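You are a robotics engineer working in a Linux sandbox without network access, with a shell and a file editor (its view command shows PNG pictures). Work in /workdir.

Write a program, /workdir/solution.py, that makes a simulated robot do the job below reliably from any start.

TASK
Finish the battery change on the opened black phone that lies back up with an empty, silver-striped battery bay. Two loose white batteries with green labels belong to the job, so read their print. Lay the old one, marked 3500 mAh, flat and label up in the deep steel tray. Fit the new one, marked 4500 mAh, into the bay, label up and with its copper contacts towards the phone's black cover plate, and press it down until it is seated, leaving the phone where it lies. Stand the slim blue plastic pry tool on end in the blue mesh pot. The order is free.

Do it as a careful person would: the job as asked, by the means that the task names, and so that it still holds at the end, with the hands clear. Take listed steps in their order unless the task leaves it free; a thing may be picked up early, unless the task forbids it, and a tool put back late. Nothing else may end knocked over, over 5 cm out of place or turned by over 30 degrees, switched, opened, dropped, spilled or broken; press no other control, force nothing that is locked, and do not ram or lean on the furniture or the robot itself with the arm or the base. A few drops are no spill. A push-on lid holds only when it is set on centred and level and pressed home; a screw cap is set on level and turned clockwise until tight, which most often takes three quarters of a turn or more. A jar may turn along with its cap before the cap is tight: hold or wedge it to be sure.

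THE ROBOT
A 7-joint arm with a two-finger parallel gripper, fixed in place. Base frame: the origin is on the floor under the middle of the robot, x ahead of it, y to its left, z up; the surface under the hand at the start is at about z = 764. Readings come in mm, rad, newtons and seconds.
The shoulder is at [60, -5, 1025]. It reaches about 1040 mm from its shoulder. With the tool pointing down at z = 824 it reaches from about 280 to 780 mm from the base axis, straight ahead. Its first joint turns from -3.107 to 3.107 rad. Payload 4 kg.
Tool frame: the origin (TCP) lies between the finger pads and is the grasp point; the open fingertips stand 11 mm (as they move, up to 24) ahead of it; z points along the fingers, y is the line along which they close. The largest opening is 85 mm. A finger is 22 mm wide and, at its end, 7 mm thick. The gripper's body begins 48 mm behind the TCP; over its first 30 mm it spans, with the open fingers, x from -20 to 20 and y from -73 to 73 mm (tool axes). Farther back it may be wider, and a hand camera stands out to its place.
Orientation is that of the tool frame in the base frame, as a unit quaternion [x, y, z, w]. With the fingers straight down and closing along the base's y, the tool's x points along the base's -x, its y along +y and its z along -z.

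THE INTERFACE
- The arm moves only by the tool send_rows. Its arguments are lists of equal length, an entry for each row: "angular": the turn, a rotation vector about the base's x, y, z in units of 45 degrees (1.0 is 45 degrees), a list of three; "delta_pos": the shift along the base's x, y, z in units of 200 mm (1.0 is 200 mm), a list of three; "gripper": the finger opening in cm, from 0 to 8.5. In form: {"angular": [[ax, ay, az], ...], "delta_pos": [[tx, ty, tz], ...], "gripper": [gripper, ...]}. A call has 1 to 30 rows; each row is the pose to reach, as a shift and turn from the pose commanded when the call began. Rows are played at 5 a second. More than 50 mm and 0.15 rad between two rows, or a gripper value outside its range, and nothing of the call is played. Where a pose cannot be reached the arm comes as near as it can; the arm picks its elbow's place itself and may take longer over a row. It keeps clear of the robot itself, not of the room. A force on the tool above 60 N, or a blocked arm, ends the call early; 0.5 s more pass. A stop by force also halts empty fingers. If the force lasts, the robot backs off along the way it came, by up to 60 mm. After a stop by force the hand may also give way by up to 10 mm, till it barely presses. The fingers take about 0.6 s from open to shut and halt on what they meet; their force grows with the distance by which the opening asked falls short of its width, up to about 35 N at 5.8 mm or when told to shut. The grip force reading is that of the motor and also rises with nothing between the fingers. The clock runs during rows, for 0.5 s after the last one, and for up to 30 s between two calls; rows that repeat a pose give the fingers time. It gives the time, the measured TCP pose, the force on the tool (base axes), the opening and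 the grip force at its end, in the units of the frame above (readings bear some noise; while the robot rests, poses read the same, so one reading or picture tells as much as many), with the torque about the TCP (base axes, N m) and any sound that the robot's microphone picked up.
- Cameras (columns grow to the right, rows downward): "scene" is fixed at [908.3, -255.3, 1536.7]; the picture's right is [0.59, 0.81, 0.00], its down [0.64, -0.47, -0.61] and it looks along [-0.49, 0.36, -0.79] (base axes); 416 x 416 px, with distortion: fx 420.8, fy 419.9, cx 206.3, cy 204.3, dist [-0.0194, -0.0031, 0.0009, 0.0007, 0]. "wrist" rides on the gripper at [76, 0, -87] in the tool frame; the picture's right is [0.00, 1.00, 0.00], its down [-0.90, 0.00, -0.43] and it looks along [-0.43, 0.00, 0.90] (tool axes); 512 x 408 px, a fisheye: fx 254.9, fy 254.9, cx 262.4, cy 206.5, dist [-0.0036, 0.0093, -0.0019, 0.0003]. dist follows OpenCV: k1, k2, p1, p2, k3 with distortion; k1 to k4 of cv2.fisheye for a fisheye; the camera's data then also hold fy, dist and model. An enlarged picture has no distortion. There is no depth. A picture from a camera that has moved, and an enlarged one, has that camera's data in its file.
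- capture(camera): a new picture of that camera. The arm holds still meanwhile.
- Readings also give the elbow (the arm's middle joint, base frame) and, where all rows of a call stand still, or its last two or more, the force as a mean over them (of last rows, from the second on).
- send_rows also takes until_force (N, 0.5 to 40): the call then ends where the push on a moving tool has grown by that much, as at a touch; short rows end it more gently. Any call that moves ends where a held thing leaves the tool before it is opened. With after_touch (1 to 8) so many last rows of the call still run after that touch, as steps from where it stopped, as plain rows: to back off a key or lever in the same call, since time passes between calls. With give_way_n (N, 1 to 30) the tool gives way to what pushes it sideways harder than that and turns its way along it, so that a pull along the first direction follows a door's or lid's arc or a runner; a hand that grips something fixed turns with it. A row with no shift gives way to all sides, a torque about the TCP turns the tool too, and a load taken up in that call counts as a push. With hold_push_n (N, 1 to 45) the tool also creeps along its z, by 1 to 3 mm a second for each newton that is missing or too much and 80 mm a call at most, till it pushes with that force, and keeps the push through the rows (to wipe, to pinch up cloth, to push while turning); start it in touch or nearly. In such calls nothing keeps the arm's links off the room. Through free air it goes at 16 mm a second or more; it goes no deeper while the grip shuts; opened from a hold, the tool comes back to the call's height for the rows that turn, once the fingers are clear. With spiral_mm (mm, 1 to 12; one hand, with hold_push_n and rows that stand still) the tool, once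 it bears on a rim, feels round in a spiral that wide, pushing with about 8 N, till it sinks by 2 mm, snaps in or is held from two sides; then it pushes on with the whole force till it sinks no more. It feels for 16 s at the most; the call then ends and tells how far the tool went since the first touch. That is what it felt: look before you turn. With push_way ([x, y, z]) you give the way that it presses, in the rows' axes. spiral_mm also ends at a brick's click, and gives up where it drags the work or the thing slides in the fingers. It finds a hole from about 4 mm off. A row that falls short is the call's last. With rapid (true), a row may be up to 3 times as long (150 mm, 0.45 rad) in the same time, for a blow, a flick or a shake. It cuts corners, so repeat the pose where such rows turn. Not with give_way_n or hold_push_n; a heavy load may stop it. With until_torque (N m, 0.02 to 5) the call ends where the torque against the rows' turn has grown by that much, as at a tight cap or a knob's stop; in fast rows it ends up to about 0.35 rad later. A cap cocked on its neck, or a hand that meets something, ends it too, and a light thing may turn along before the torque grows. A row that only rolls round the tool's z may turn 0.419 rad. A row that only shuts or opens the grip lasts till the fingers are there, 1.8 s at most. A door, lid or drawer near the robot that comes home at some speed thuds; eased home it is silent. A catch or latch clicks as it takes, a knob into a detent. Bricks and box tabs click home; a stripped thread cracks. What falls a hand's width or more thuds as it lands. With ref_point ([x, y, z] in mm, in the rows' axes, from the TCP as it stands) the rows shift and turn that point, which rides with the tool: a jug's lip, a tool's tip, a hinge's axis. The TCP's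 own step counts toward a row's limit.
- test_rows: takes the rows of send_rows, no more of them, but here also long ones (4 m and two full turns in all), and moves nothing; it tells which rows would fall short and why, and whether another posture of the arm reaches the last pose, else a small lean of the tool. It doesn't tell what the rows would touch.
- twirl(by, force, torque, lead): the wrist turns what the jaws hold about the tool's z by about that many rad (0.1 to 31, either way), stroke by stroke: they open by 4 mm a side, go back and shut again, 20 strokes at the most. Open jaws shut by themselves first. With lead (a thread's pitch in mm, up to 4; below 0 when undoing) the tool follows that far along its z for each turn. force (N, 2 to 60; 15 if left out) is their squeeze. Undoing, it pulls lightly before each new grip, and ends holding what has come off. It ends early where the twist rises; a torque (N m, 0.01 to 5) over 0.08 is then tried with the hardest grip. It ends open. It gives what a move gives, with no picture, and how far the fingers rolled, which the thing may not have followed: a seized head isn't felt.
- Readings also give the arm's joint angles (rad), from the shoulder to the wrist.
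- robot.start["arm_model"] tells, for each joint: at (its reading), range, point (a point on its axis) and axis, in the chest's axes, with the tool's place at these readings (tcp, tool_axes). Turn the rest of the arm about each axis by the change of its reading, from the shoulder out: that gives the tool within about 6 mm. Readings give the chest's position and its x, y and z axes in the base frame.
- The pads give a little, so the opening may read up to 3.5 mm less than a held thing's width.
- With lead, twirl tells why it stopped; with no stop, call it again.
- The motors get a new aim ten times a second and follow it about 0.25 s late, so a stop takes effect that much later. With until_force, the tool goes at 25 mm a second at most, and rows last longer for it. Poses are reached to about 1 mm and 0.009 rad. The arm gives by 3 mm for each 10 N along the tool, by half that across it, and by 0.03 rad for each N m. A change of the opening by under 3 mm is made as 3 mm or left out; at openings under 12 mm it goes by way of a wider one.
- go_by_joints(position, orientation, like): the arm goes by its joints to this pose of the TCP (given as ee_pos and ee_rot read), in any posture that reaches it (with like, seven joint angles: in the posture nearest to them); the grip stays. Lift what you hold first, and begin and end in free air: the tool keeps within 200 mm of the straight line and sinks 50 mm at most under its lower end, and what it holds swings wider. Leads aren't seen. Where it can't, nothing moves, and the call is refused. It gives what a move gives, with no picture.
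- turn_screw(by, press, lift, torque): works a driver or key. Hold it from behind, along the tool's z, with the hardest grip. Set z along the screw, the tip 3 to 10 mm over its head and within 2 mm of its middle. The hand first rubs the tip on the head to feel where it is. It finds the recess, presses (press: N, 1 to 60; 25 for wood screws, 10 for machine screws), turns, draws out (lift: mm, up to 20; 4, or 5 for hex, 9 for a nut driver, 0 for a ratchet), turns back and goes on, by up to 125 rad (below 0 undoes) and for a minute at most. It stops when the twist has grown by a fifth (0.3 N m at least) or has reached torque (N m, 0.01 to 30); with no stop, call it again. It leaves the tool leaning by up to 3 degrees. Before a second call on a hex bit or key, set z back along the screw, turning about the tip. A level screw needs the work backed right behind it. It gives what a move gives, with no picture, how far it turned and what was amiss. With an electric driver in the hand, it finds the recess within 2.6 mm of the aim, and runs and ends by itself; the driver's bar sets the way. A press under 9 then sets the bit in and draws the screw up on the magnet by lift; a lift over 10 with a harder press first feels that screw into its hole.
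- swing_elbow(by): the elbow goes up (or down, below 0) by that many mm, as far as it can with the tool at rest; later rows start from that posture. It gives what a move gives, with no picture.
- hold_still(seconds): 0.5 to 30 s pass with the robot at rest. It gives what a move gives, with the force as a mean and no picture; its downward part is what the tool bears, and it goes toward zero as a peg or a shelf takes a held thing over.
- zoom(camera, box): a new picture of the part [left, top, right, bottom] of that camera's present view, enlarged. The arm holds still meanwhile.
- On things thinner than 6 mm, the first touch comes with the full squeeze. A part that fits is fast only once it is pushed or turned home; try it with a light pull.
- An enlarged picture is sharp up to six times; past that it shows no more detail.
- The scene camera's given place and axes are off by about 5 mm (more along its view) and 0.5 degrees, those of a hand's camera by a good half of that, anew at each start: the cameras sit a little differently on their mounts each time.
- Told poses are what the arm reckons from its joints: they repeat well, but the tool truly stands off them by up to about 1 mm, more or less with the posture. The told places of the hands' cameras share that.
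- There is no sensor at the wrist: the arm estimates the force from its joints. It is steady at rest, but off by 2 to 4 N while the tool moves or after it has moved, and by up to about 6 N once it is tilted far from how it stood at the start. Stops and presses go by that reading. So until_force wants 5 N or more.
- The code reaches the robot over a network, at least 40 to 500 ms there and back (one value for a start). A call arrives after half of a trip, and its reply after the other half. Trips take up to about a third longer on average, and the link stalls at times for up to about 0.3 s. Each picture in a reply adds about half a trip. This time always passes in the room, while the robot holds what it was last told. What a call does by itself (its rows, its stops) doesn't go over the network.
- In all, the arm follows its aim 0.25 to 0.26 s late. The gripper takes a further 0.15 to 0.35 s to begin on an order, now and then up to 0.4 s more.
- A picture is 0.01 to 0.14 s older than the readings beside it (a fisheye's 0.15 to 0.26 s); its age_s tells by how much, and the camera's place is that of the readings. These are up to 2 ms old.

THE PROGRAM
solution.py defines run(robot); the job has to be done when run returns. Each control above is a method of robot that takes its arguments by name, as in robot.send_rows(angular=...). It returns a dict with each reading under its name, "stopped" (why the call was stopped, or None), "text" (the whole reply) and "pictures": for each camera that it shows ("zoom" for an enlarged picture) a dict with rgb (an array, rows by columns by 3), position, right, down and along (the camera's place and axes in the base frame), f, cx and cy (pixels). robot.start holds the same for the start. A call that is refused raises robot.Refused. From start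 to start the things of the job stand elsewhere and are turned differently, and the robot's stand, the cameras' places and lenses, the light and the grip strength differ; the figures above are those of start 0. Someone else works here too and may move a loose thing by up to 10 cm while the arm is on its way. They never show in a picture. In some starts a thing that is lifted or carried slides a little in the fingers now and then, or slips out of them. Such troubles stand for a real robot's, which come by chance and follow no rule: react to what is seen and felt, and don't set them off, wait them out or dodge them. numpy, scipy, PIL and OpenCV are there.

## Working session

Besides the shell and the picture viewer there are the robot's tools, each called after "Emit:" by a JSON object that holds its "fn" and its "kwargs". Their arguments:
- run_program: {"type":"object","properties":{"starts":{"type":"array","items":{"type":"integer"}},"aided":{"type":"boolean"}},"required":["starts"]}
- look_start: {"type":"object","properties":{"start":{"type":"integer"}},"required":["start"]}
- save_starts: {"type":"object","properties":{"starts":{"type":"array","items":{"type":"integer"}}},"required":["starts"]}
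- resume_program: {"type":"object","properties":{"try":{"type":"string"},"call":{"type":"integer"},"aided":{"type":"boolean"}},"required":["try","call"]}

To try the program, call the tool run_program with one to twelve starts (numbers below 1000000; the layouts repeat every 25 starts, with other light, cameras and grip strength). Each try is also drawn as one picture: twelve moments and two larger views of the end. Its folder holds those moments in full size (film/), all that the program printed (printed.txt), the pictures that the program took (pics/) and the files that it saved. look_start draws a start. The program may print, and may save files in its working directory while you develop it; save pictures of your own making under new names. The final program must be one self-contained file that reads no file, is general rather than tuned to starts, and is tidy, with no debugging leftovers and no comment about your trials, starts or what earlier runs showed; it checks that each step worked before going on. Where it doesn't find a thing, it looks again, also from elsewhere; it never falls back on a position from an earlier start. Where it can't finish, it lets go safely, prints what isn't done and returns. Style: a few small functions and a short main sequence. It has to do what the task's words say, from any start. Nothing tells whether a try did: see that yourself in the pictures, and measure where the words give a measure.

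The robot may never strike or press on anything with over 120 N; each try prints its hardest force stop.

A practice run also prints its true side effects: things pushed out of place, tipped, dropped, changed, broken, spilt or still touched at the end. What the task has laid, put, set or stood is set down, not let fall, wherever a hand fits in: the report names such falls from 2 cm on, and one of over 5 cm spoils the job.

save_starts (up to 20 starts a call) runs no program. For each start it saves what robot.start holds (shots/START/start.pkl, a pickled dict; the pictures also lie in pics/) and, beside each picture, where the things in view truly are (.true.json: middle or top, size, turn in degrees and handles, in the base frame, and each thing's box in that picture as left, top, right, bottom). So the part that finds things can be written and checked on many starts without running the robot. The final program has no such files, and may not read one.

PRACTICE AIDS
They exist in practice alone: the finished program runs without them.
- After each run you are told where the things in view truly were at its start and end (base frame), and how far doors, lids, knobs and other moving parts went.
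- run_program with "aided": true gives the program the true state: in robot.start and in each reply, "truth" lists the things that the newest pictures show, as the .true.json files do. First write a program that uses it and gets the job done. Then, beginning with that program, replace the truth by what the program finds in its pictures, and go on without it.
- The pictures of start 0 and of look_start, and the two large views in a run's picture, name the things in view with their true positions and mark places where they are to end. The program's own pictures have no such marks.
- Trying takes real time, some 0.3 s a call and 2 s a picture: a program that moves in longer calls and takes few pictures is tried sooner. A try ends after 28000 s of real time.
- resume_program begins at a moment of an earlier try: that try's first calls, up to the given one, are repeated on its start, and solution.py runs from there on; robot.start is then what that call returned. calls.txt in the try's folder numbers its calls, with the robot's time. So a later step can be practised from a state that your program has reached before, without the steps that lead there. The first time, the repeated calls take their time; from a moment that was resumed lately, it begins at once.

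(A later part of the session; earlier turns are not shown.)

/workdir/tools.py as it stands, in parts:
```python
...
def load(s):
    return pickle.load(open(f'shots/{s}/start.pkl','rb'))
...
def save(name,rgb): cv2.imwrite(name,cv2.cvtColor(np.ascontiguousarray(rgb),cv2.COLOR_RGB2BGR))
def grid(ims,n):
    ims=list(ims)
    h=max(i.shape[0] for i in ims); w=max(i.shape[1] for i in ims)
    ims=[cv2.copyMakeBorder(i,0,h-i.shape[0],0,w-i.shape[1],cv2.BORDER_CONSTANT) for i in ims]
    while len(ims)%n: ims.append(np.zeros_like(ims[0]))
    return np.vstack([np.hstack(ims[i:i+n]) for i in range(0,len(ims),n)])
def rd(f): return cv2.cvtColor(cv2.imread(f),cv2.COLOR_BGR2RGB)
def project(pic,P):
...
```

View /workdir/view/a.png

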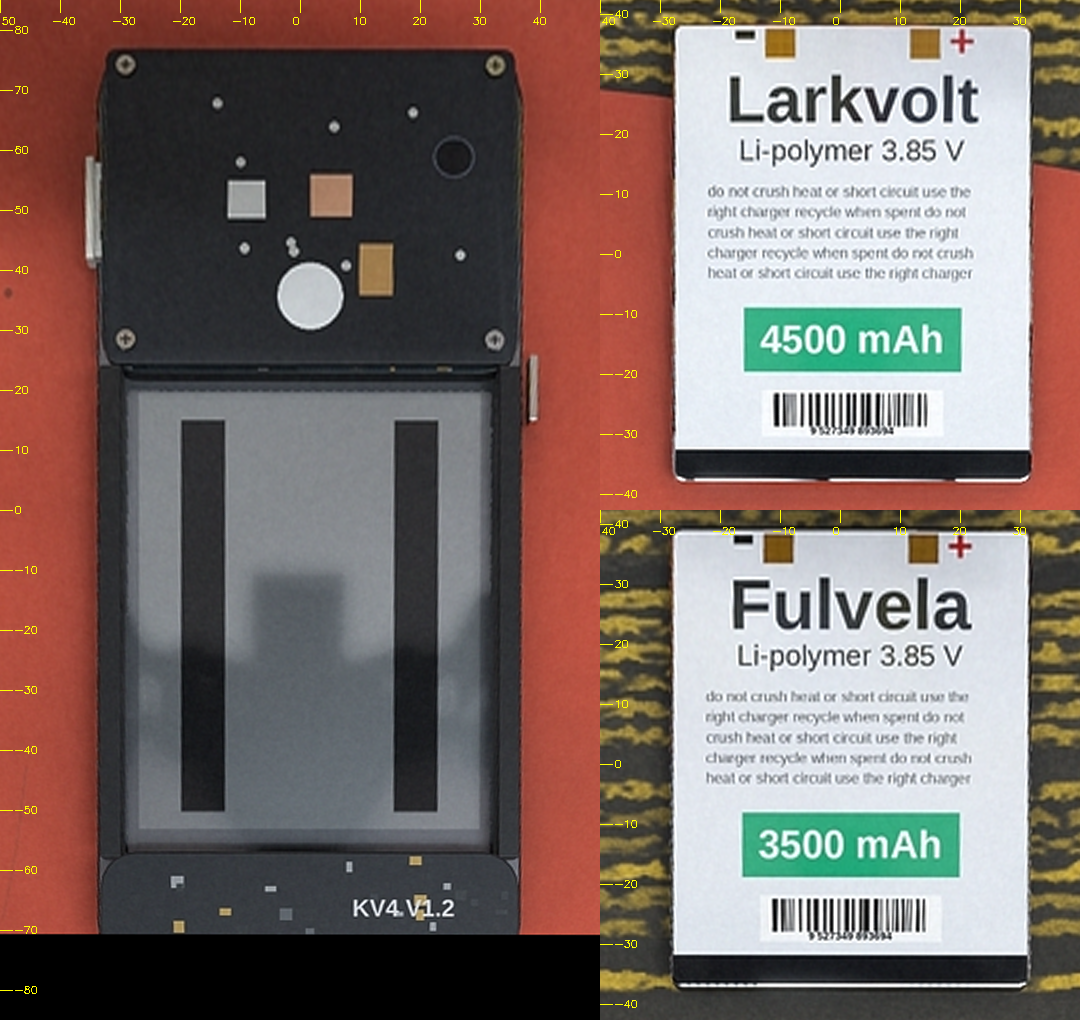

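```bash
cd /workdir; cat > dev.py <<'E'
import numpy as np, pickle
from scipy.spatial.transform import Rotation as Rot
np.set_printoptions(suppress=True,precision=2)
DOWN=np.diag([-1.,1,-1])
def ori(yaw,tilt=0): return Rot.from_euler('z',yaw,degrees=True).as_matrix()@Rot.from_euler('y',-tilt,degrees=True).as_matrix()@DOWN
class Arm:
    def __init__(s,robot):
        s.r=robot; s.last=robot.start; s.grip=min(85,robot.start['gripper_width']); s.sync()
    def sync(s): s.p=s.pos(); s.R=s.rot()
    def pos(s): return np.array(s.last['ee_pos'],float)
    def rot(s): return Rot.from_quat(s.last['ee_rot']).as_matrix()
    def move(s,p=None,R=None,grip=None,step=40,hold=1,tag='',**kw):
        if grip is not None: s.grip=grip
        p=s.p if p is None else np.array(p,float); R=s.R if R is None else R
        d=p-s.p; w=Rot.from_matrix(R@s.R.T).as_rotvec()
        n=int(max(np.linalg.norm(d)/step,np.linalg.norm(w)/0.13))+1
        f=[(i+1)/n for i in range(n)]+[1]*hold
        s.last=s.r.send_rows(angular=[(w*k/(np.pi/4)).tolist() for k in f],delta_pos=[(d*k/200).tolist() for k in f],gripper=[s.grip/10]*len(f),**kw)
        s.p,s.R=p,R
        e=Rot.from_matrix(s.rot()@R.T).as_rotvec()
        print(tag,'move',p,'err',s.pos()-p,np.degrees(e),s.last['stopped'],s.last['t'],'F',s.last['contact_force'],'w',s.last['gripper_width'],s.last['gripper_force'],s.last.get('sound',''))
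        if s.last['stopped']: s.sync()
        return s.last
    def by(s,dx=0,dy=0,dz=0,**kw): return s.move(s.p+[dx,dy,dz],**kw)
def things(r): return {t['name']:t for t in r['truth']}
E
cat > exp.py <<'E'
def run(robot):
    a=Arm(robot); T=things(robot.start)
    a.move([629,120,930],ori(45))
    a.move([629,120,810])
    for i in range(4):
        e=np.array([629,120,810])-a.pos()
        a.move(a.p+e,tag='corr')
    r=robot.zoom(camera='wrist',box=[192,120,332,260])
    r=robot.zoom(camera='wrist',box=[212,190,312,290])
    a.move([629,120,810],ori(135))
    r=robot.zoom(camera='wrist',box=[182,120,342,280])
    a.move([629,120,810],ori(45))
    a.move([629,120,810],ori(-45))
    r=robot.zoom(camera='wrist',box=[182,120,342,280])
    a.move([629,120,810],ori(-135))
    r=robot.zoom(camera='wrist',box=[182,120,342,280])
    a.move([629,120,830],ori(-45))
    a.move([685,35,830],ori(-45))
    for g in (85,70,60,40,20,8,0):
        a.move([685,35,805],grip=g,hold=4)
        r=a.move([685,35,770],step=3,until_force=6,tag='touch%d'%g); print(a.pos())
        if g==85: print(r['text'])
        r=robot.hold_still(seconds=0.5); print(r['ee_pos'],r['contact_force'])
        for i in range(3): a.by(dz=0.7,hold=2); print(a.pos())
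    a.move([685,35,830])
    r=robot.zoom(camera='wrist',box=[162,180,362,380])
E
cat dev.py exp.py > solution.py
```

```text
(no output)
```

Emit:
{"fn": "run_program", "kwargs": {"starts": [3], "aided": true}}

```text
start 3: the program ran to its end; ended at 108 s after 61 calls; force stops 0; side effects: none; picture: runs/004_start3/film.png
truly, at the start (base frame, mm): old 3500 mAh battery middle [615.0, 262.0, 766.0], turned -45.0 degrees; inside of the steel wash tray top [460.0, 159.0, 767.0], turned -46.0 degrees; smartphone middle [629.0, 120.0, 770.0], turned -45.0 degrees; pry tool middle [637.0, 0.0, 770.0], turned -38.0 degrees; blue tool pot top [728.0, -77.0, 767.0], turned -45.0 degrees; mesh tool pot middle [728.0, -77.0, 808.0], turned -45.0 degrees; small work mat top [658.0, 73.0, 767.0], turned -45.0 degrees; steel wash tray middle [460.0, 159.0, 779.0], turned -46.0 degrees; new 4500 mAh battery middle [747.0, 90.0, 769.0], turned -45.0 degrees; board shield middle [664.0, 155.0, 773.0], turned -45.0 degrees; thick usb plug middle [871.0, -170.0, 774.0], turned 25.0 degrees
truly, at the end (base frame, mm): old 3500 mAh battery middle [615.0, 262.0, 766.0], turned -45.0 degrees; inside of the steel wash tray top [460.0, 159.0, 767.0], turned -46.0 degrees; smartphone middle [629.0, 120.0, 770.0], turned -45.0 degrees; pry tool middle [637.0, 0.0, 770.0], turned -38.0 degrees; blue tool pot top [728.0, -77.0, 767.0], turned -45.0 degrees; small work mat top [658.0, 73.0, 767.0], turned -45.0 degrees; white phone power key middle [670.0, 108.0, 771.0], slid to -0.0 (shut 0.0, open 0.0); new 4500 mAh battery middle [747.0, 90.0, 769.0], turned -45.0 degrees; mesh tool pot middle [728.0, -77.0, 808.0], turned -45.0 degrees; white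 phone charging port middle [574.0, 65.0, 771.0], slid to 0.0 (shut 0.0, open 0.0); board shield middle [664.0, 155.0, 773.0], turned -45.0 degrees; bent tweezers middle [870.0, 1.0, 765.0], turned -36.0 degrees; bent tweezer leg middle [876.0, 1.0, 765.0], turned to -0.0 degrees (shut 0.0, open 5.0); shallow bench drawer middle [584.0, 178.0, 707.0], slid to 0.0 (shut 0.0, open 270.0); crumpled tissue middle [916.0, 53.0, 773.0], its own corners [[879.0, 49.0, 764.0], [923.0, 21.0, 765.0], [957.0, 57.0, 772.0], [913.0, 88.0, 768.0]], 86% lying open; display frame middle [881.0, -105.0, 767.0], turned -32.0 degrees
truly, parts that move: shallow bench drawer slides from 0 (shut) to 270 (open) mm: 0 at the start, 0 to 0 on the way, 0 at the end; bent tweezer leg turns from 0 (shut) to 5 (open) degrees: -0 at the start, -0 to -0 on the way, -0 at the end; white phone power key slides from 0 (shut) to 0 (open) mm: -0 at the start, -0 to -0 on the way, -0 at the end; white phone charging port slides from 0 (shut) to 0 (open) mm: 0 at the start, 0 to 0 on the way, 0 at the end
 
[685.2  35.  790.4]
 move [684.9  34.8 791.5] err [0.2 0.1 0.2] [0. 0. 0.] None 74.8 F [-0.7, 0.0, 1.0] w 40.3 0.1 
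[685.1  34.9 791.7]
 move [685.  35. 805.] err [ 0.2  0.5 -0.3] [0. 0. 0.] None 76.8 F [-1.6, 0.4, 1.4] w 20.5 0.0 
touch20 move [685.  35. 770.] err [ 0.   0.  21.2] [0. 0. 0.] stopped in row 8: the force on the tool changed by as much as was asked; the commanded pose now lies on the row's line, as far along as the tool got 79.3 F [-0.3, 0.5, 2.9] w 20.1 0.1 
[685.   35.  791.2]
[685.1, 34.9, 791.2] [0.0, 0.5, 2.4]
 move [685.   35.  791.9] err [ 0.1 -0.1 -0.7] [0. 0. 0.] None 82.3 F [0.0, 0.6, 2.5] w 20.1 0.0 
[685.1  34.9 791.2]
 move [685.   35.  792.6] err [ 0.1  0.1 -0.5] [0. 0. 0.] None 83.8 F [0.3, 0.0, 1.7] w 20.5 0.1 
[685.1  35.1 792.1]
 move [685.   35.  793.3] err [ 0.1 -0.1  0.1] [0. 0. 0.] None 85.4 F [0.3, 0.1, 1.5] w 20.5 0.1 
[685.1  34.9 793.4]
 move [685.  35. 805.] err [ 0.3  0.5 -0.4] [0. 0. 0.] None 87.3 F [-0.8, 0.5, 1.7] w 8.2 0.0 
touch8 move [685.  35. 770.] err [ 0.6  0.5 21.3] [0. 0. 0.] stopped in row 7: the force on the tool changed by as much as was asked; the commanded pose now lies on the row's line, as far along as the tool got 89.7 F [0.8, -0.5, 2.4] w 8.2 0.0 
[685.6  35.5 791.3]
[685.6, 35.4, 791.3] [0.8, -0.7, 2.0]
 move [685.6  35.5 792. ] err [ 0.  -0.1 -0.7] [0. 0. 0.] None 92.7 F [0.8, -0.7, 2.1] w 8.2 0.0 
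[685.6  35.4 791.3]
 move [685.6  35.5 792.7] err [ 0.  -0.1 -0.3] [0. 0. 0.] None 94.2 F [1.3, -1.4, 1.4] w 8.2 0.0 
[685.6  35.4 792.4]
 move [685.6  35.5 793.4] err [ 0.   0.  -0.2] [0. 0. 0.] None 95.8 F [0.2, 0.4, 0.4] w 8.2 0.0 
[685.6  35.5 793.2]
 move [685.  35. 805.] err [-0.2  0.4 -0.5] [0. 0. 0.] None 97.8 F [0.6, 0.3, 1.4] w 0.0 27.4 
touch0 move [685.  35. 770.] err [-0.3 -0.3 20.9] [0. 0. 0.] stopped in row 8: the force on the tool changed by as much as was asked; the commanded pose now lies on the row's line, as far along as the tool got 100.3 F [-1.3, 0.3, 1.5] w 0.0 24.5 
[684.7  34.7 790.9]
[684.9, 34.6, 791.0] [-1.0, 0.4, 1.0]
 move [684.7  34.7 791.6] err [ 0.2 -0.1 -0.6] [0. 0. 0.] None 103.3 F [-1.0, 0.4, 1.0] w 0.0 23.7 
[684.9  34.6 791. ]
 move [684.7  34.7 792.3] err [ 0.1  0.  -0.4] [0. 0. 0.] None 104.8 F [-0.5, -0.8, 1.1] w 0.0 27.6 
[684.8  34.7 791.9]
 move [684.7  34.7 793. ] err [ 0.   0.1 -0. ] [0. 0. 0.] None 106.3 F [1.1, -0.1, 1.4] w 0.0 27.4 
[684.7  34.8 793. ]
 move [685.  35. 830.] err [-0.2 -0.7  0.1] [0. 0. 0.] None 107.6 F [0.0, 0.8, 1.0] w 0.0 27.8
```

```bash
cd /workdir; head -60 runs/004_start3/printed.txt | cut -c1-200 | sed 's/the commanded pose.*tool got//'; ls runs/004_start3/pics/*.png; python3 -c "
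from tools import *
import glob
fs=sorted(glob.glob('runs/004_start3/pics/*zoom.png'))
save('view/a.png',grid([rd(f) for f in fs],3))
"
```

```text
 move [629. 120. 930.] err [ 0.2 -0.4  0.4] [-0.11 -0.04 -0.08] None 2.8 F [-0.4, 0.7, 0.0] w 85.1 0.1 
 move [629. 120. 810.] err [ 0.  -0.4  0.2] [-0.04  0.11 -0.08] None 4.7 F [0.1, -0.2, 1.3] w 85.1 0.0 
corr move [629.  120.4 809.8] err [ 0.  -0.7  0.6] [-0.11 -0.04 -0.08] None 6.1 F [0.1, -0.2, 1.3] w 85.1 0.1 
corr move [629.  120.7 809.4] err [ 0.  -0.9 -0.2] [-0.11 -0.04 -0.08] None 7.5 F [0.3, 0.8, -0.1] w 85.1 0.0 
corr move [629.  120.9 810.2] err [-0.4 -0.3  0.2] [-0.11 -0.04 -0.08] None 8.9 F [-0.4, 0.1, 1.6] w 85.1 0.1 
corr move [629.4 120.3 809.8] err [-0.4 -0.7  0.4] [-0.11 -0.04 -0.08] None 10.2 F [-1.4, 1.0, 1.6] w 85.1 0.1 
 move [629. 120. 810.] err [-0.2 -0.3 -0.1] [-0.15 -0.06  0.08] None 15.2 F [0.3, 0.0, 1.3] w 85.1 0.0 
 move [629. 120. 810.] err [-0.4 -0.8 -0.5] [-0.06 -0.15  0.18] None 19.6 F [0.6, 0.1, -0.3] w 85.1 0.0 
 move [629. 120. 810.] err [0.4 0.3 0.5] [-0.09 -0.21 17.46] None 23.3 F [-0.8, 0.3, 0.5] w 85.1 0.1 
 move [629. 120. 810.] err [-1.1 -0.5  0. ] [ -0.12  -0.05 106.87] None 25.1 F [-0.7, 0.2, -1.2] w 85.1 0.1 
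 move [629. 120. 830.] err [-1.2 -0.9 -0.1] [  0.67  -0.13 106.49] None 29.4 F [-0.1, -1.1, 0.3] w 85.1 0.1 
 move [685.  35. 830.] err [-0.8 -1.5 -0.9] [  0.67  -0.13 106.59] None 31.1 F [-0.7, 0.5, 1.2] w 85.1 0.0 
 move [685.  35. 805.] err [-1.  -0.7  0.1] [  0.49  -0.2  106.59] None 33.0 F [-0.4, -1.0, 1.3] w 85.1 0.1 
touch85 move [685.  35. 770.] err [-0.9 -1.3  8. ] [  0.42  -0.03 106.59] stopped in row 12: the force on the tool changed by as much as was asked; the commanded pose now lies on the row's line, as fa
[684.1  33.7 778. ]
t: 36.5
ee_pos: [684.1, 33.7, 778.0]
ee_rot: [-0.512, 0.859, 0.003, -0.001]
contact_force: [-1.3, 1.1, 1.9]
torque: [-0.11, -0.12, -0.12]
gripper_width: 85.1
gripper_force: 0.1
joint angles: [0.545, 1.436, 1.573, 1.131, -1.452, 1.635, -1.477]
elbow: [423.1, 205.9, 1075.1]
joints allow a turn about the tool's z of: [1.571, -4.538]
chest position: [0.2, -0.0, 1024.9]
chest axes: [[1.0, 0.0, 0.0001], [0.0, 1.0, 0.0], [-0.0001, 0.0, 1.0]]
stopped in row 12: the force on the tool changed by as much as was asked; 
[684.0, 33.7, 778.0] [-1.3, 1.3, 1.7]
 move [684.1  33.7 778.7] err [-0.2  0.1 -0.5] [ 0.16 -0.04 -0.  ] None 39.5 F [-0.4, 0.9, 0.6] w 85.1 0.5 
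[683.9  33.8 778.2]
 move [684.1  33.7 779.4] err [ 0.1  0.  -0.2] [ 0.16 -0.04 -0.  ] None 41.0 F [-0.9, 0.5, 0.9] w 85.1 0.0 
[684.2  33.7 779.2]
 move [684.1  33.7 780.1] err [ 0.1  0.  -1. ] [ 0.16 -0.04 -0.  ] None 42.5 F [-0.9, 0.5, 0.9] w 85.1 0.1 
[684.2  33.7 779.1]
 move [685.  35. 805.] err [ 0.1  0.  -0.9] [ 0.16 -0.04 -0.  ] None 44.4 F [-0.3, 1.9, 1.2] w 70.0 0.1 
touch70 move [685.  35. 770.] err [ 0.   0.2 13.1] [ 0.02 -0.26 -0.  ] stopped in row 10: the force on the tool changed by as much as was asked; the commanded pose now lies on the row's line, as far a
[685.   35.2 783.1]
[685.1, 35.2, 783.1] [-1.1, 1.1, 2.4]
 move [685.   35.2 783.8] err [ 0.1 -0.1 -0.6] [0. 0. 0.] None 50.4 F [-0.6, 0.9, 1.6] w 70.0 0.0 
[685.1  35.1 783.2]
 move [685.   35.2 784.5] err [ 0.1 -0.1 -0.1] [0. 0. 0.] None 51.9 F [0.1, 0.9, 2.1] w 70.3 0.0 
[685.1  35.1 784.4]
 move [685.   35.2 785.2] err [ 0.1 -0.2 -0.9] [0. 0. 0.] None 53.4 F [0.1, 0.9, 2.1] w 70.3 0.1 
[685.1  35.  784.3]
 move [685.  35. 805.] err [-0.3  0.1 -0.5] [0. 0. 0.] None 55.4 F [-1.3, 0.1, -0.5] w 60.4 0.1 
touch60 move [685.  35. 770.] err [-0.5 -0.3 15.8] [0. 0. 0.] stopped in row 8: the force on the tool changed by as much as was asked; the commanded pose now lies on the row's line, as far along as th
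[684.5  34.7 785.8]
[684.5, 34.7, 785.9] [0.4, -0.3, 2.6]
 move [684.5  34.7 786.5] err [0.2 0.2 0.3] [0. 0. 0.] None 61.2 F [-0.2, 0.2, 1.9] w 60.4 0.0 
[684.7  34.9 786.8]
 move [684.5  34.7 787.2] err [ 0.1  0.1 -0.4] [0. 0. 0.] None 62.7 F [-0.1, 0.2, 1.9] w 60.4 0.0 
[684.6  34.8 786.8]
 move [684.5  34.7 787.9] err [0.6 0.1 0.3] [0. 0. 0.] None 64.2 F [-0.3, 0.8, 0.4] w 60.4 0.0 
[685.1  34.8 788.2]
 move [685.  35. 805.] err [ 0.3  0.5 -0.3] [0. 0. 0.] None 66.2 F [-0.2, 0.9, 0.3] w 40.3 0.0 
touch40 move [685.  35. 770.] err [-0.1 -0.2 19.4] [0. 0. 0.] stopped in row 8: the force on the tool changed by as much as was asked; the commanded pose now lies on the row's line, as far along as th
[684.9  34.8 789.4]
[685.1, 34.8, 789.5] [0.2, 0.2, 2.3]
 move [684.9  34.8 790.1] err [ 0.2  0.  -0.6] [0. 0. 0.] None 71.7 F [0.2, 0.2, 2.3] w 39.9 0.0 
runs/004_start3/pics/000_scene.png
runs/004_start3/pics/000_wrist.png
runs/004_start3/pics/008_zoom.png
runs/004_start3/pics/009_zoom.png
runs/004_start3/pics/012_zoom.png
runs/004_start3/pics/016_zoom.png
runs/004_start3/pics/019_zoom.png
runs/004_start3/pics/079_zoom.png
```

View /workdir/view/a.png

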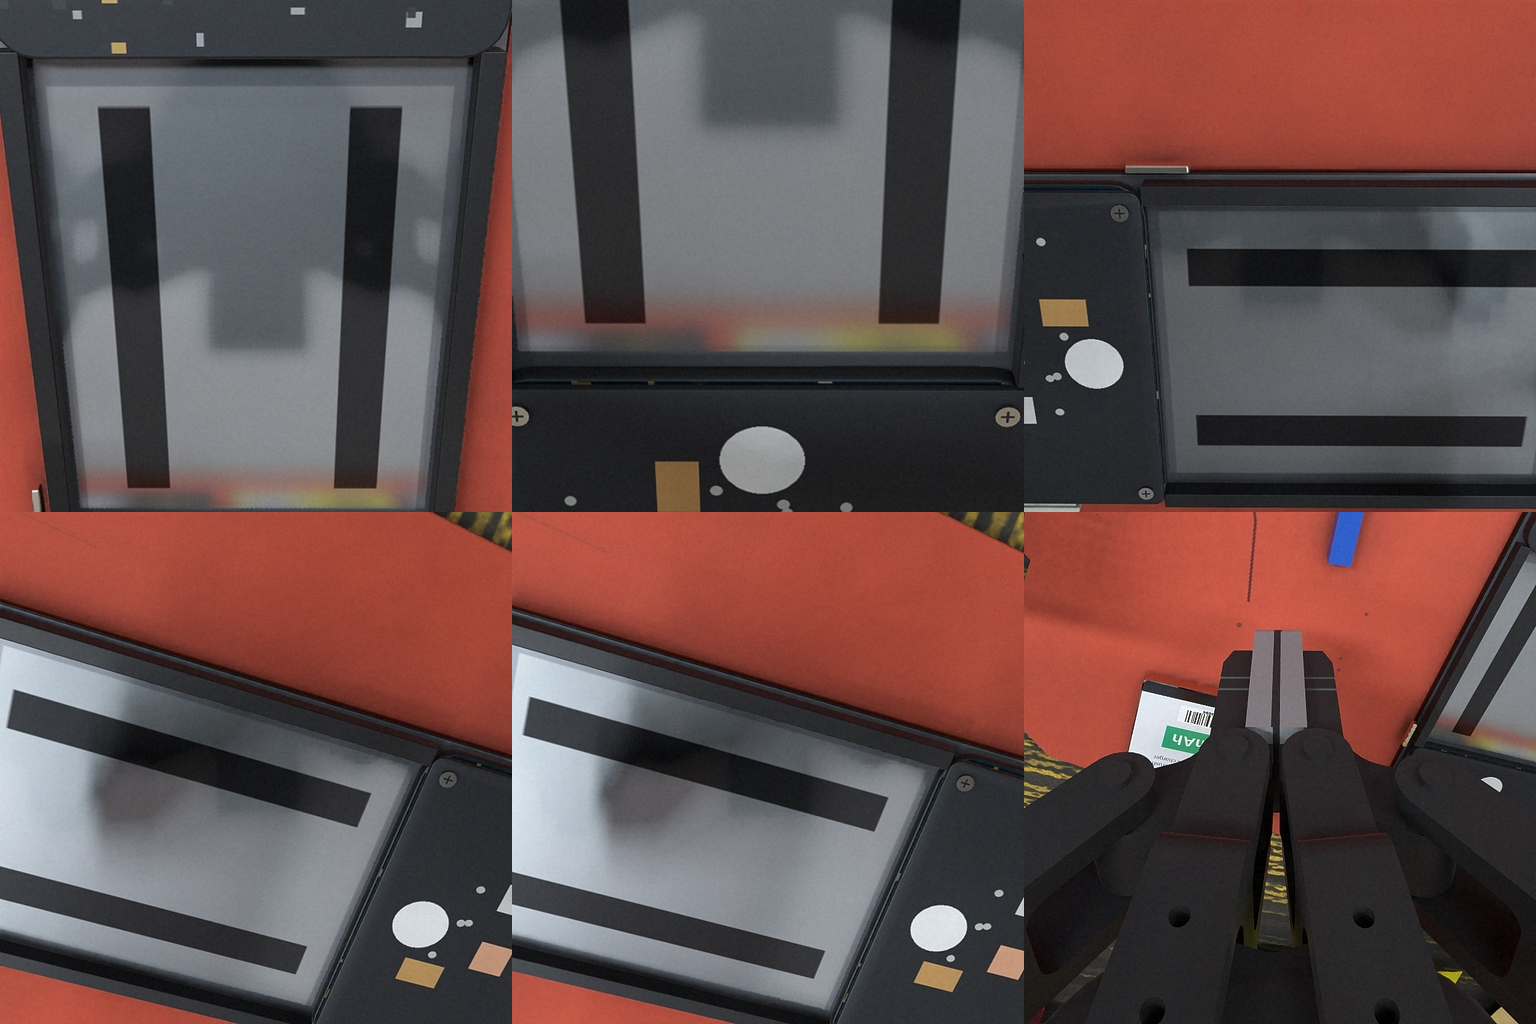

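```bash
cd /workdir; cat > exp.py <<'E'
def zoom_at(robot,P,half):
    pic=robot.start['pictures']['scene']; d=np.array(P)-pic['position']
    u=d@pic['right']/(d@pic['along'])*pic['f']+pic['cx']; v=d@pic['down']/(d@pic['along'])*pic['f']+pic['cy']
    return robot.zoom(camera='scene',box=[int(max(u-half,0)),int(max(v-half,0)),int(min(u+half,416)),int(min(v+half,416))])
def run(robot):
    a=Arm(robot); T=things(robot.start)
    print(robot.start['joint angles'])
    cam=robot.start['pictures']['scene']['position']
    P=np.array([480,60,880.])
    az=np.degrees(np.arctan2(P[1]-cam[1],P[0]-cam[0]))
    a.move(P+[0,0,60],ori(-30)); print(a.last['joint angles'])
    a.move(P,ori(-100),grip=12);print(a.last['joint angles'])
    out=[]
    for yaw,tilt,g in ((az-180,-35,12),(az-180,-35,62),(az-270,0,12)):
        R=ori(yaw,tilt)
        if tilt==0:
            ax=np.array([np.sin(np.radians(az)),-np.cos(np.radians(az)),0])
            R=Rot.from_rotvec(ax*np.radians(-35)).as_matrix()@R
        a.move(P,ori(yaw),grip=g); a.move(P,R);print(a.last['joint angles'])
        out.append(zoom_at(robot,P-R[:,2]*130,125))
        out.append(zoom_at(robot,P-R[:,2]*30,55))
        a.move(P,ori(yaw))
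    a.move([400,-100,900],ori(az-270))
    out.append(zoom_at(robot,[780,380,950],90))
    pickle.dump(out,open('out.pkl','wb'))
E
cat dev.py exp.py > solution.py
```

```text
(no output)
```

Emit:
{"fn": "run_program", "kwargs": {"starts": [13], "aided": true}}

```text
start 13: the program ran to its end; ended at 23 s after 19 calls; force stops 0; side effects: none; picture: runs/005_start13/film.png
truly, at the start (base frame, mm): old 3500 mAh battery middle [615.0, 333.0, 766.0], turned -45.0 degrees; inside of the steel wash tray top [459.0, 258.0, 767.0], turned -82.0 degrees; smartphone middle [643.0, 202.0, 770.0], turned -48.0 degrees; pry tool middle [640.0, 68.0, 770.0], turned 154.0 degrees; blue tool pot top [728.0, -7.0, 767.0], turned -45.0 degrees; steel wash tray middle [459.0, 258.0, 779.0], turned -82.0 degrees; heat button middle [398.0, 428.0, 819.0], slid to -0.0 (shut 0.0, open 2.0); vacuum button middle [399.0, 427.0, 792.0], slid to -0.0 (shut 0.0, open 2.0); small work mat top [658.0, 143.0, 767.0], turned -45.0 degrees; sixty degree key middle [372.0, 454.0, 817.0], slid to -0.0 (shut 0.0, open 2.0); board shield middle [679.0, 235.0, 773.0], turned -48.0 degrees; shallow bench drawer middle [584.0, 249.0, 707.0], slid to 0.0 (shut 0.0, open 270.0); ninety degree key middle [372.0, 454.0, 800.0], slid to -0.0 (shut 0.0, open 2.0); usb plug middle [468.0, 429.0, 767.0], turned -57.0 degrees; phone back cover middle [295.0, 410.0, 767.0], turned -45.0 degrees; earbud case lid middle [499.0, 450.0, 779.0], turned to -0.0 degrees (shut 0.0, open 100.0)
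truly, at the end (base frame, mm): old 3500 mAh battery middle [615.0, 333.0, 766.0], turned -45.0 degrees; inside of the steel wash tray top [459.0, 258.0, 767.0], turned -82.0 degrees; smartphone middle [643.0, 202.0, 770.0], turned -48.0 degrees; pry tool middle [640.0, 68.0, 770.0], turned 154.0 degrees; blue tool pot top [728.0, -7.0, 767.0], turned -45.0 degrees; white phone charging port middle [585.0, 149.0, 771.0], slid to 0.0 (shut 0.0, open 0.0); mesh tool pot middle [728.0, -7.0, 808.0], turned -45.0 degrees; small work mat top [658.0, 143.0, 767.0], turned -45.0 degrees; steel wash tray middle [459.0, 258.0, 779.0], turned -82.0 degrees; marker pen middle [722.0, 48.0, 712.0], turned 40.0 degrees; shallow bench drawer middle [584.0, 249.0, 707.0], slid to 0.0 (shut 0.0, open 270.0)
truly, parts that move: heat button slides from 0 (shut) to 2 (open) mm: -0 at the start, -0 to -0 on the way, -0 at the end; vacuum button slides from 0 (shut) to 2 (open) mm: -0 at the start, -0 to -0 on the way, -0 at the end; sixty degree key slides from 0 (shut) to 2 (open) mm: -0 at the start, -0 to -0 on the way, -0 at the end; shallow bench drawer slides from 0 (shut) to 270 (open) mm: 0 at the start, 0 to 0 on the way, 0 at the end; ninety degree key slides from 0 (shut) to 2 (open) mm: -0 at the start, -0 to -0 on the way, -0 at the end; earbud case lid turns from 0 (shut) to 100 (open) degrees: -0 at the start, -0 to -0 on the way, -0 at the end; white phone charging port slides from 0 (shut) to 0 (open) mm: 0 at the start, 0 to 0 on the way, 0 at the end
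[-0.066, 0.318, -0.675, 1.616, 0.206, 1.279, 2.499]
 move [480.  60. 940.] err [ 0.1 -1.  -0.6] [-0.08  0.14 -0.16] None 1.8 F [-0.1, 1.0, -0.2] w 85.0 0.1 
[-0.202, 0.433, -0.48, 1.728, 0.227, 1.038, 2.26]
 move [480.  60. 880.] err [-0.2  0.1  0.4] [-0.31  0.19  0.02] None 4.5 F [-0.6, 0.4, 1.8] w 11.9 0.0 
[0.028, 0.48, -0.159, 1.826, 0.103, 0.848, 1.159]
 move [480.  60. 880.] err [-0.2 -0.1  0.4] [-0.31  0.19  0.18] None 5.5 F [-0.5, 0.2, 1.3] w 11.9 0.1 
 move [480.  60. 880.] err [-0.6  0.   0. ] [-0.03  0.03  0.17] None 7.2 F [-0.8, -2.5, -0.8] w 11.9 0.0 
[-0.681, 0.614, -0.559, 1.955, -0.469, 0.71, 1.953]
 move [480.  60. 880.] err [-0.2 -0.3  0.4] [ 0.16 -0.02 -0.14] None 9.1 F [0.0, -2.6, -1.1] w 11.9 0.0 
 move [480.  60. 880.] err [-0.3 -0.3  0.3] [ 0.    0.   -0.14] None 10.9 F [0.1, -2.6, -0.9] w 61.9 0.1 
 move [480.  60. 880.] err [0.2 0.1 0.1] [-0.09 -0.07  0.21] None 12.6 F [1.0, -1.3, 0.9] w 61.9 0.1 
[-0.682, 0.616, -0.562, 1.955, -0.466, 0.709, 1.95]
 move [480.  60. 880.] err [ 0.1 -0.1  0.2] [ 0.02  0.16 -0.3 ] None 14.5 F [-0.5, -1.2, -1.0] w 61.9 0.0 
 move [480.  60. 880.] err [-0.2  0.4  0.4] [-0.1   0.13  0.05] None 17.9 F [0.5, -1.9, 0.4] w 12.2 0.0 
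 move [480.  60. 880.] err [0.3 0.1 0. ] [ 0.25  0.06 -0.28] None 19.6 F [0.9, -3.7, -0.3] w 12.2 0.2 
[0.766, 0.752, 0.49, 1.59, 0.195, 1.203, -0.642]
 move [480.  60. 880.] err [-0.4  0.1  0.7] [0.01 0.11 0.05] None 21.5 F [-0.3, -2.0, -0.8] w 12.2 0.1 
 move [ 400. -100.  900.] err [-0.8  0.   0.6] [0.13 0.1  0.05] None 23.2 F [0.2, 0.8, 0.3] w 12.2 0.0
```

```bash
cd /workdir; cat > /tmp/h.py <<'E'
import sys; sys.path.insert(0,'/workdir')
from tools import *
from scipy.spatial.transform import Rotation as Rot
out=pickle.load(open('runs/005_start13/out.pkl','rb'))
def plane(r,ax,w,z0,z1,res):
    R=Rot.from_quat(r['ee_rot']).as_matrix(); p=np.array(r['ee_pos']); pic=r['pictures']['zoom']
    X,Z=np.meshgrid(np.arange(-w,w,1/res),np.arange(z0,z1,1/res))
    P=p+X[...,None]*R[:,ax]+Z[...,None]*R[:,2]
    uv=project(pic,P).astype(np.float32)
    im=cv2.remap(pic['rgb'],uv[...,0],uv[...,1],cv2.INTER_CUBIC)
    im=(255*(im/255.)**0.6).astype(np.uint8)
    st=20
    for x in range(-w//st*st,w,st):
        cv2.line(im,(int((x+w)*res),0),(int((x+w)*res),im.shape[0]),(0,255,255) if x==0 else (120,120,0),1); cv2.putText(im,str(x),(int((x+w)*res)+1,10),0,0.33,(255,255,0),1)
    for z in range(z0//st*st,z1,st):
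        cv2.line(im,(0,int((z-z0)*res)),(im.shape[1],int((z-z0)*res)),(0,255,255) if z==0 else (120,120,0),1); cv2.putText(im,str(z),(1,int((z-z0)*res)-2),0,0.33,(255,255,0),1)
    return im
top=np.hstack([plane(out[0],1,100,-300,40,2),plane(out[4],0,140,-300,40,2),cv2.resize(out[6]['pictures']['zoom']['rgb'],(680,680))])
bot=np.hstack([plane(out[1],1,80,-100,40,3.4),plane(out[3],1,80,-100,40,3.4),plane(out[5],0,80,-100,40,3.4)])
save('view/a.png',grid([top,bot],1)[:680+480])
E
python3 /tmp/h.py
```

```text
Traceback (most recent call last):
  File "/tmp/h.py", line 18, in <module>
    top=np.hstack([plane(out[0],1,100,-300,40,2),plane(out[4],0,140,-300,40,2),cv2.resize(out[6]['pictures']['zoom']['rgb'],(680,680))])
                   ~~~~~^^^^^^^^^^^^^^^^^^^^^^^^
  File "/tmp/h.py", line 6, in plane
    R=Rot.from_quat(r['ee_rot']).as_matrix(); p=np.array(r['ee_pos']); pic=r['pictures']['zoom']
                    ~^^^^^^^^^^
KeyError: 'ee_rot'
```

View /workdir/view/a.png

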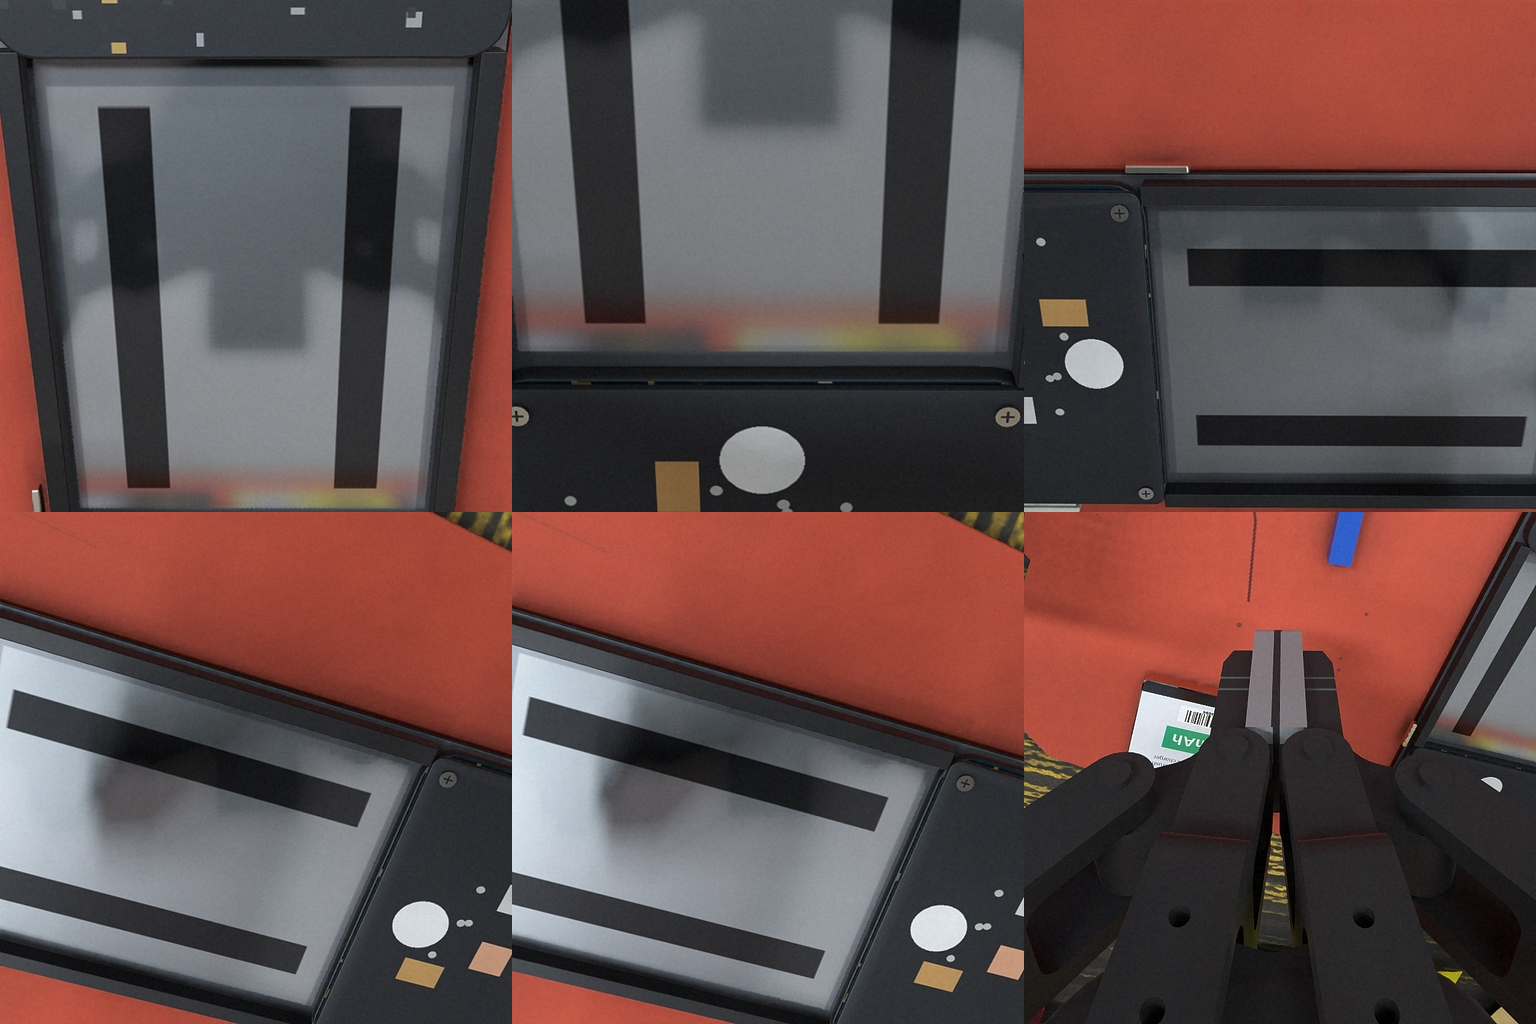

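```bash
cd /workdir; python3 - <<'E'
s=open('/tmp/h.py').read()
s=s.replace("def plane(","""from dev import ori
cam=out[0]['pictures']['zoom']['position']; P0=np.array([480,60,880.])
az=np.degrees(np.arctan2(P0[1]-cam[1],P0[0]-cam[0]))
axx=np.array([np.sin(np.radians(az)),-np.cos(np.radians(az)),0])
Rs=[ori(az-180,-35)]*4+[Rot.from_rotvec(axx*np.radians(-35)).as_matrix()@ori(az-270)]*2
for r,R in zip(out,Rs): r['ee_rot']=Rot.from_matrix(R).as_quat(); r['ee_pos']=P0
def plane(""")
open('/tmp/h.py','w').write(s)
E
python3 /tmp/h.py && echo ok
```

```text
ok
```

View /workdir/view/a.png

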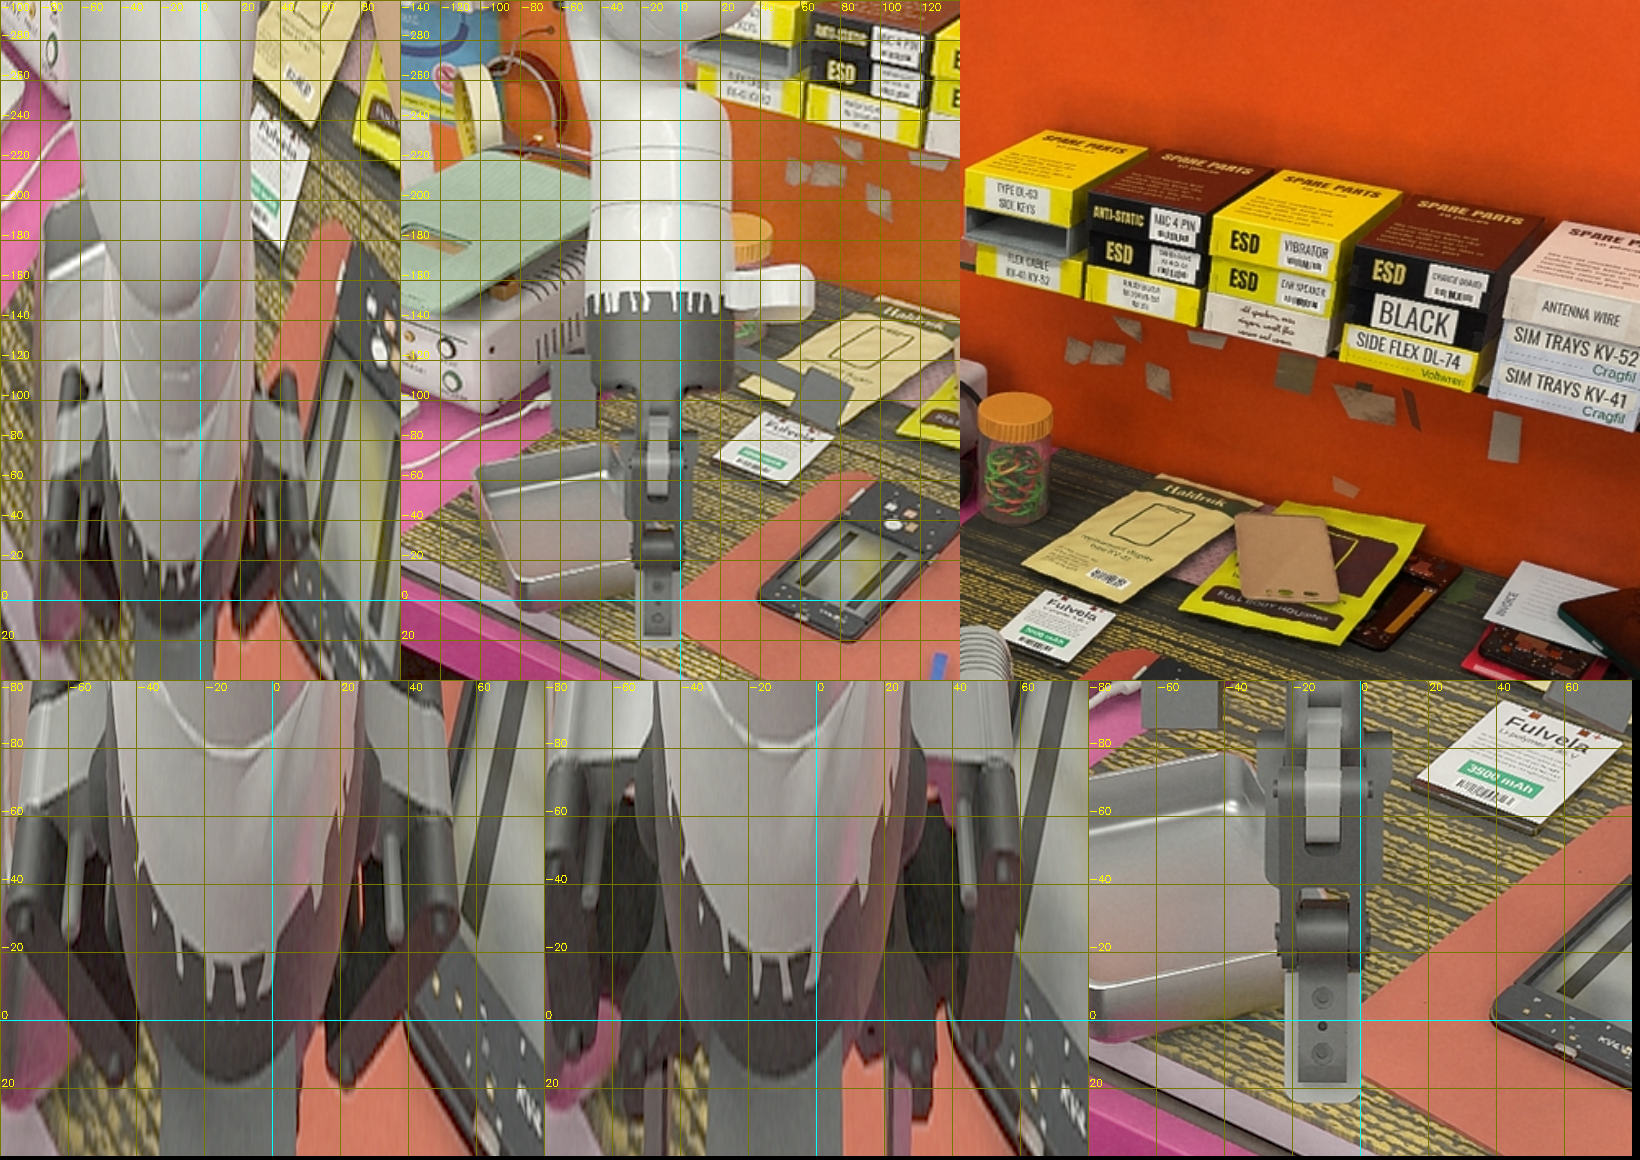

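```bash
cd /workdir; cat > dev.py <<'E'
import numpy as np, pickle
from scipy.spatial.transform import Rotation as Rot
np.set_printoptions(suppress=True,precision=2)
def ori(h,t=0): return Rot.from_euler('ZY',[h,-t],degrees=True).as_matrix()@np.diag([1.,-1,-1])
def unit(a): return np.array([np.cos(np.radians(a)),np.sin(np.radians(a)),0])
def wrap(a): return (a+180)%360-180
def tip(w): return np.interp(w,[0,20,40,60,70,85],[24.2,24.2,22.4,18.8,16.1,11])
class Arm:
    def __init__(s,robot):
        s.r=robot; s.last=robot.start; s.grip=min(85,robot.start['gripper_width'])
    def pos(s): return np.array(s.last['ee_pos'],float)
    def rot(s): return Rot.from_quat(s.last['ee_rot']).as_matrix()
    def ht(s):
        R=s.rot(); h=np.degrees(np.arctan2(R[0,1],-R[1,1])); t=np.degrees(np.arctan2(R[2,0],-R[2,2]))
        p=s.pos(); near=np.degrees(np.arctan2(p[1],p[0]-60)+s.last['joint angles'][6])
        return near+wrap(h-near),t
    def send(s,d,w,tag='',**kw):
        for i in range(0,len(d),30):
            d0=d[i-1] if i else 0; w0=Rot.from_rotvec(w[i-1] if i else [0,0,0])
            s.last=s.r.send_rows(angular=[((Rot.from_rotvec(k)*w0.inv()).as_rotvec()/(np.pi/4)).tolist() for k in w[i:i+30]],delta_pos=[((k-d0)/200).tolist() for k in d[i:i+30]],gripper=[s.grip/10]*len(d[i:i+30]),**kw)
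            if s.last['stopped']: break
        l=s.last
        extra={k:v for k,v in l.items() if k not in ('t','ee_pos','ee_rot','contact_force','torque','gripper_width','gripper_force','joint angles','elbow','chest position','chest axes','stopped','text','pictures','truth') and not k.startswith('joints allow')}
        print(tag,l['t'],s.pos(),np.array(s.ht()),(l['stopped'] or '')[:40],'F',l['contact_force'],'w',l['gripper_width'],l['gripper_force'],'q',np.array(l['joint angles']),extra or '')
        return l
    def go(s,p,h=None,t=0,grip=None,step=40,hold=1,**kw):
        if grip is not None: s.grip=grip
        p0,R0=s.pos(),s.rot(); h0,t0=s.ht(); p=np.array(p,float)
        if h is None: h=h0
        else:
            az=np.degrees(np.arctan2(p[1],p[0]-60)); h=az+wrap(h-az)
        n=int(max(np.linalg.norm(p-p0)/step,np.hypot(h-h0,t-t0)/7.5))+1
        f=[(i+1)/n for i in range(n)]+[1]*hold
        return s.send([(p-p0)*k for k in f],[Rot.from_matrix(ori(h0+(h-h0)*k,t0+(t-t0)*k)@R0.T).as_rotvec() for k in f],**kw)
    def by(s,d,grip=None,step=40,hold=1,**kw):
        if grip is not None: s.grip=grip
        d=np.array(d,float); n=int(np.linalg.norm(d)/step)+1
        f=[(i+1)/n for i in range(n)]+[1]*hold
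        return s.send([d*k for k in f],[np.zeros(3)]*len(f),**kw)
    def touch(s,depth,f=6): return s.by([0,0,-depth],step=2.5,until_force=f,tag='touch')
    def jaws(s,g): return s.by([0,0,0],grip=g,hold=3,tag='jaws')
def things(r): return {t['name']:t for t in r['truth']}
Z=np.array([0,0,1.])
def show(robot,box=[152,110,372,330]):
    r=robot.zoom(camera='wrist',box=box)
    for t in r.get('truth',[]):
        if any(w in t['name'] for w in ('battery','smartphone','pry','mesh')): print('    ',t['name'],t['centre'],t['yaw'],t['tilt'],t['foot_top_z'])
def scene(robot,P,half=35):
    pic=robot.start['pictures'].get('scene') or robot.capture(camera='scene')['pictures']['scene']; d=np.array(P)-pic['position']
    u=d@pic['right']/(d@pic['along'])*pic['f']+pic['cx']; v=d@pic['down']/(d@pic['along'])*pic['f']+pic['cy']
    return robot.zoom(camera='scene',box=[int(max(u-half,0)),int(max(v-half,0)),int(min(u+half,416)),int(min(v+half,416))])
E
cat > exp.py <<'E'
def pick(a,b,h,lift=1.0):
    c=np.array(b['centre']); z=b['foot_top_z'][0]
    a.go([c[0],c[1],880],h,grip=70)
    a.go([c[0],c[1],z+tip(70)+8],h)
    a.touch(15)
    a.by(Z*(tip(60)-tip(70)+lift),hold=2)
    a.jaws(55)
    a.by(Z*20,step=8); show(a.r)
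    a.by(Z*70)
def run(robot):
    a=Arm(robot); T=things(robot.start)
    a.go([500,100,950],-90)
    pick(a,T['old 3500 mAh battery'],-135)
    t=T['inside of the steel wash tray']; c=np.array(t['top'])
    a.go([c[0],c[1],880],t['yaw']-90)
    a.go([c[0],c[1],797],t['yaw']-90)
    a.touch(20); scene(robot,c+Z*20)
    a.jaws(68); a.by(Z*90); show(robot)
    pick(a,T['new 4500 mAh battery'],-135,1.5)
    p=T['smartphone']; c=np.array(p['centre'])-17.3*unit(p['yaw']+90); h=p['yaw']-90
    a.go([c[0],c[1],850],h)
    for i in range(3): a.go([c[0],c[1],800],h)
    show(robot)
    a.touch(20); show(robot); scene(robot,c)
    a.jaws(68); a.by(Z*30); show(robot)
    a.jaws(0)
    a.touch(35)
    for i in range(8):
        r=a.by(-Z*1.5,hold=2,tag='press')
    print(r['text'])
    a.by(Z*60,grip=85); show(robot)
    t=T['pry tool']; d=t['yaw']+90; 
    if unit(d)[0]<0: d+=180
    g=np.array(t['centre'])-unit(d)*36; th=45; R=ori(d,th)
    g[2]=767
    p=g-R@[-11,0,24.2]
    a.go([p[0],p[1],900],d,grip=20); a.go(p+Z*60,d,th); a.go(p+Z*8,d,th); show(robot)
    a.touch(15); a.by(Z*0.7); scene(robot,g+Z*30)
    a.jaws(0); a.by(Z*30,step=10); show(robot,[152,40,372,260]); a.by(Z*150)
    c=np.array(T['mesh tool pot']['centre']); h=-135; R=ori(h,th-90)
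    g=c-unit(h)*12; g[2]=767+80
    p=g-R@[-9,0,22]
    a.go([p[0]-60,p[1],980],h,0)
    a.go(p+Z*110,h,th-90); show(robot,[152,40,372,260])
    a.go(p+Z*15,h,th-90,step=20); a.touch(25,5); show(robot,[152,40,372,260]); scene(robot,c+Z*40)
    a.jaws(16); a.by(Z*60,step=15); a.go([c[0],c[1],950],h,0,grip=85); show(robot)
E
cat dev.py exp.py > solution.py
```

```text
(no output)
```

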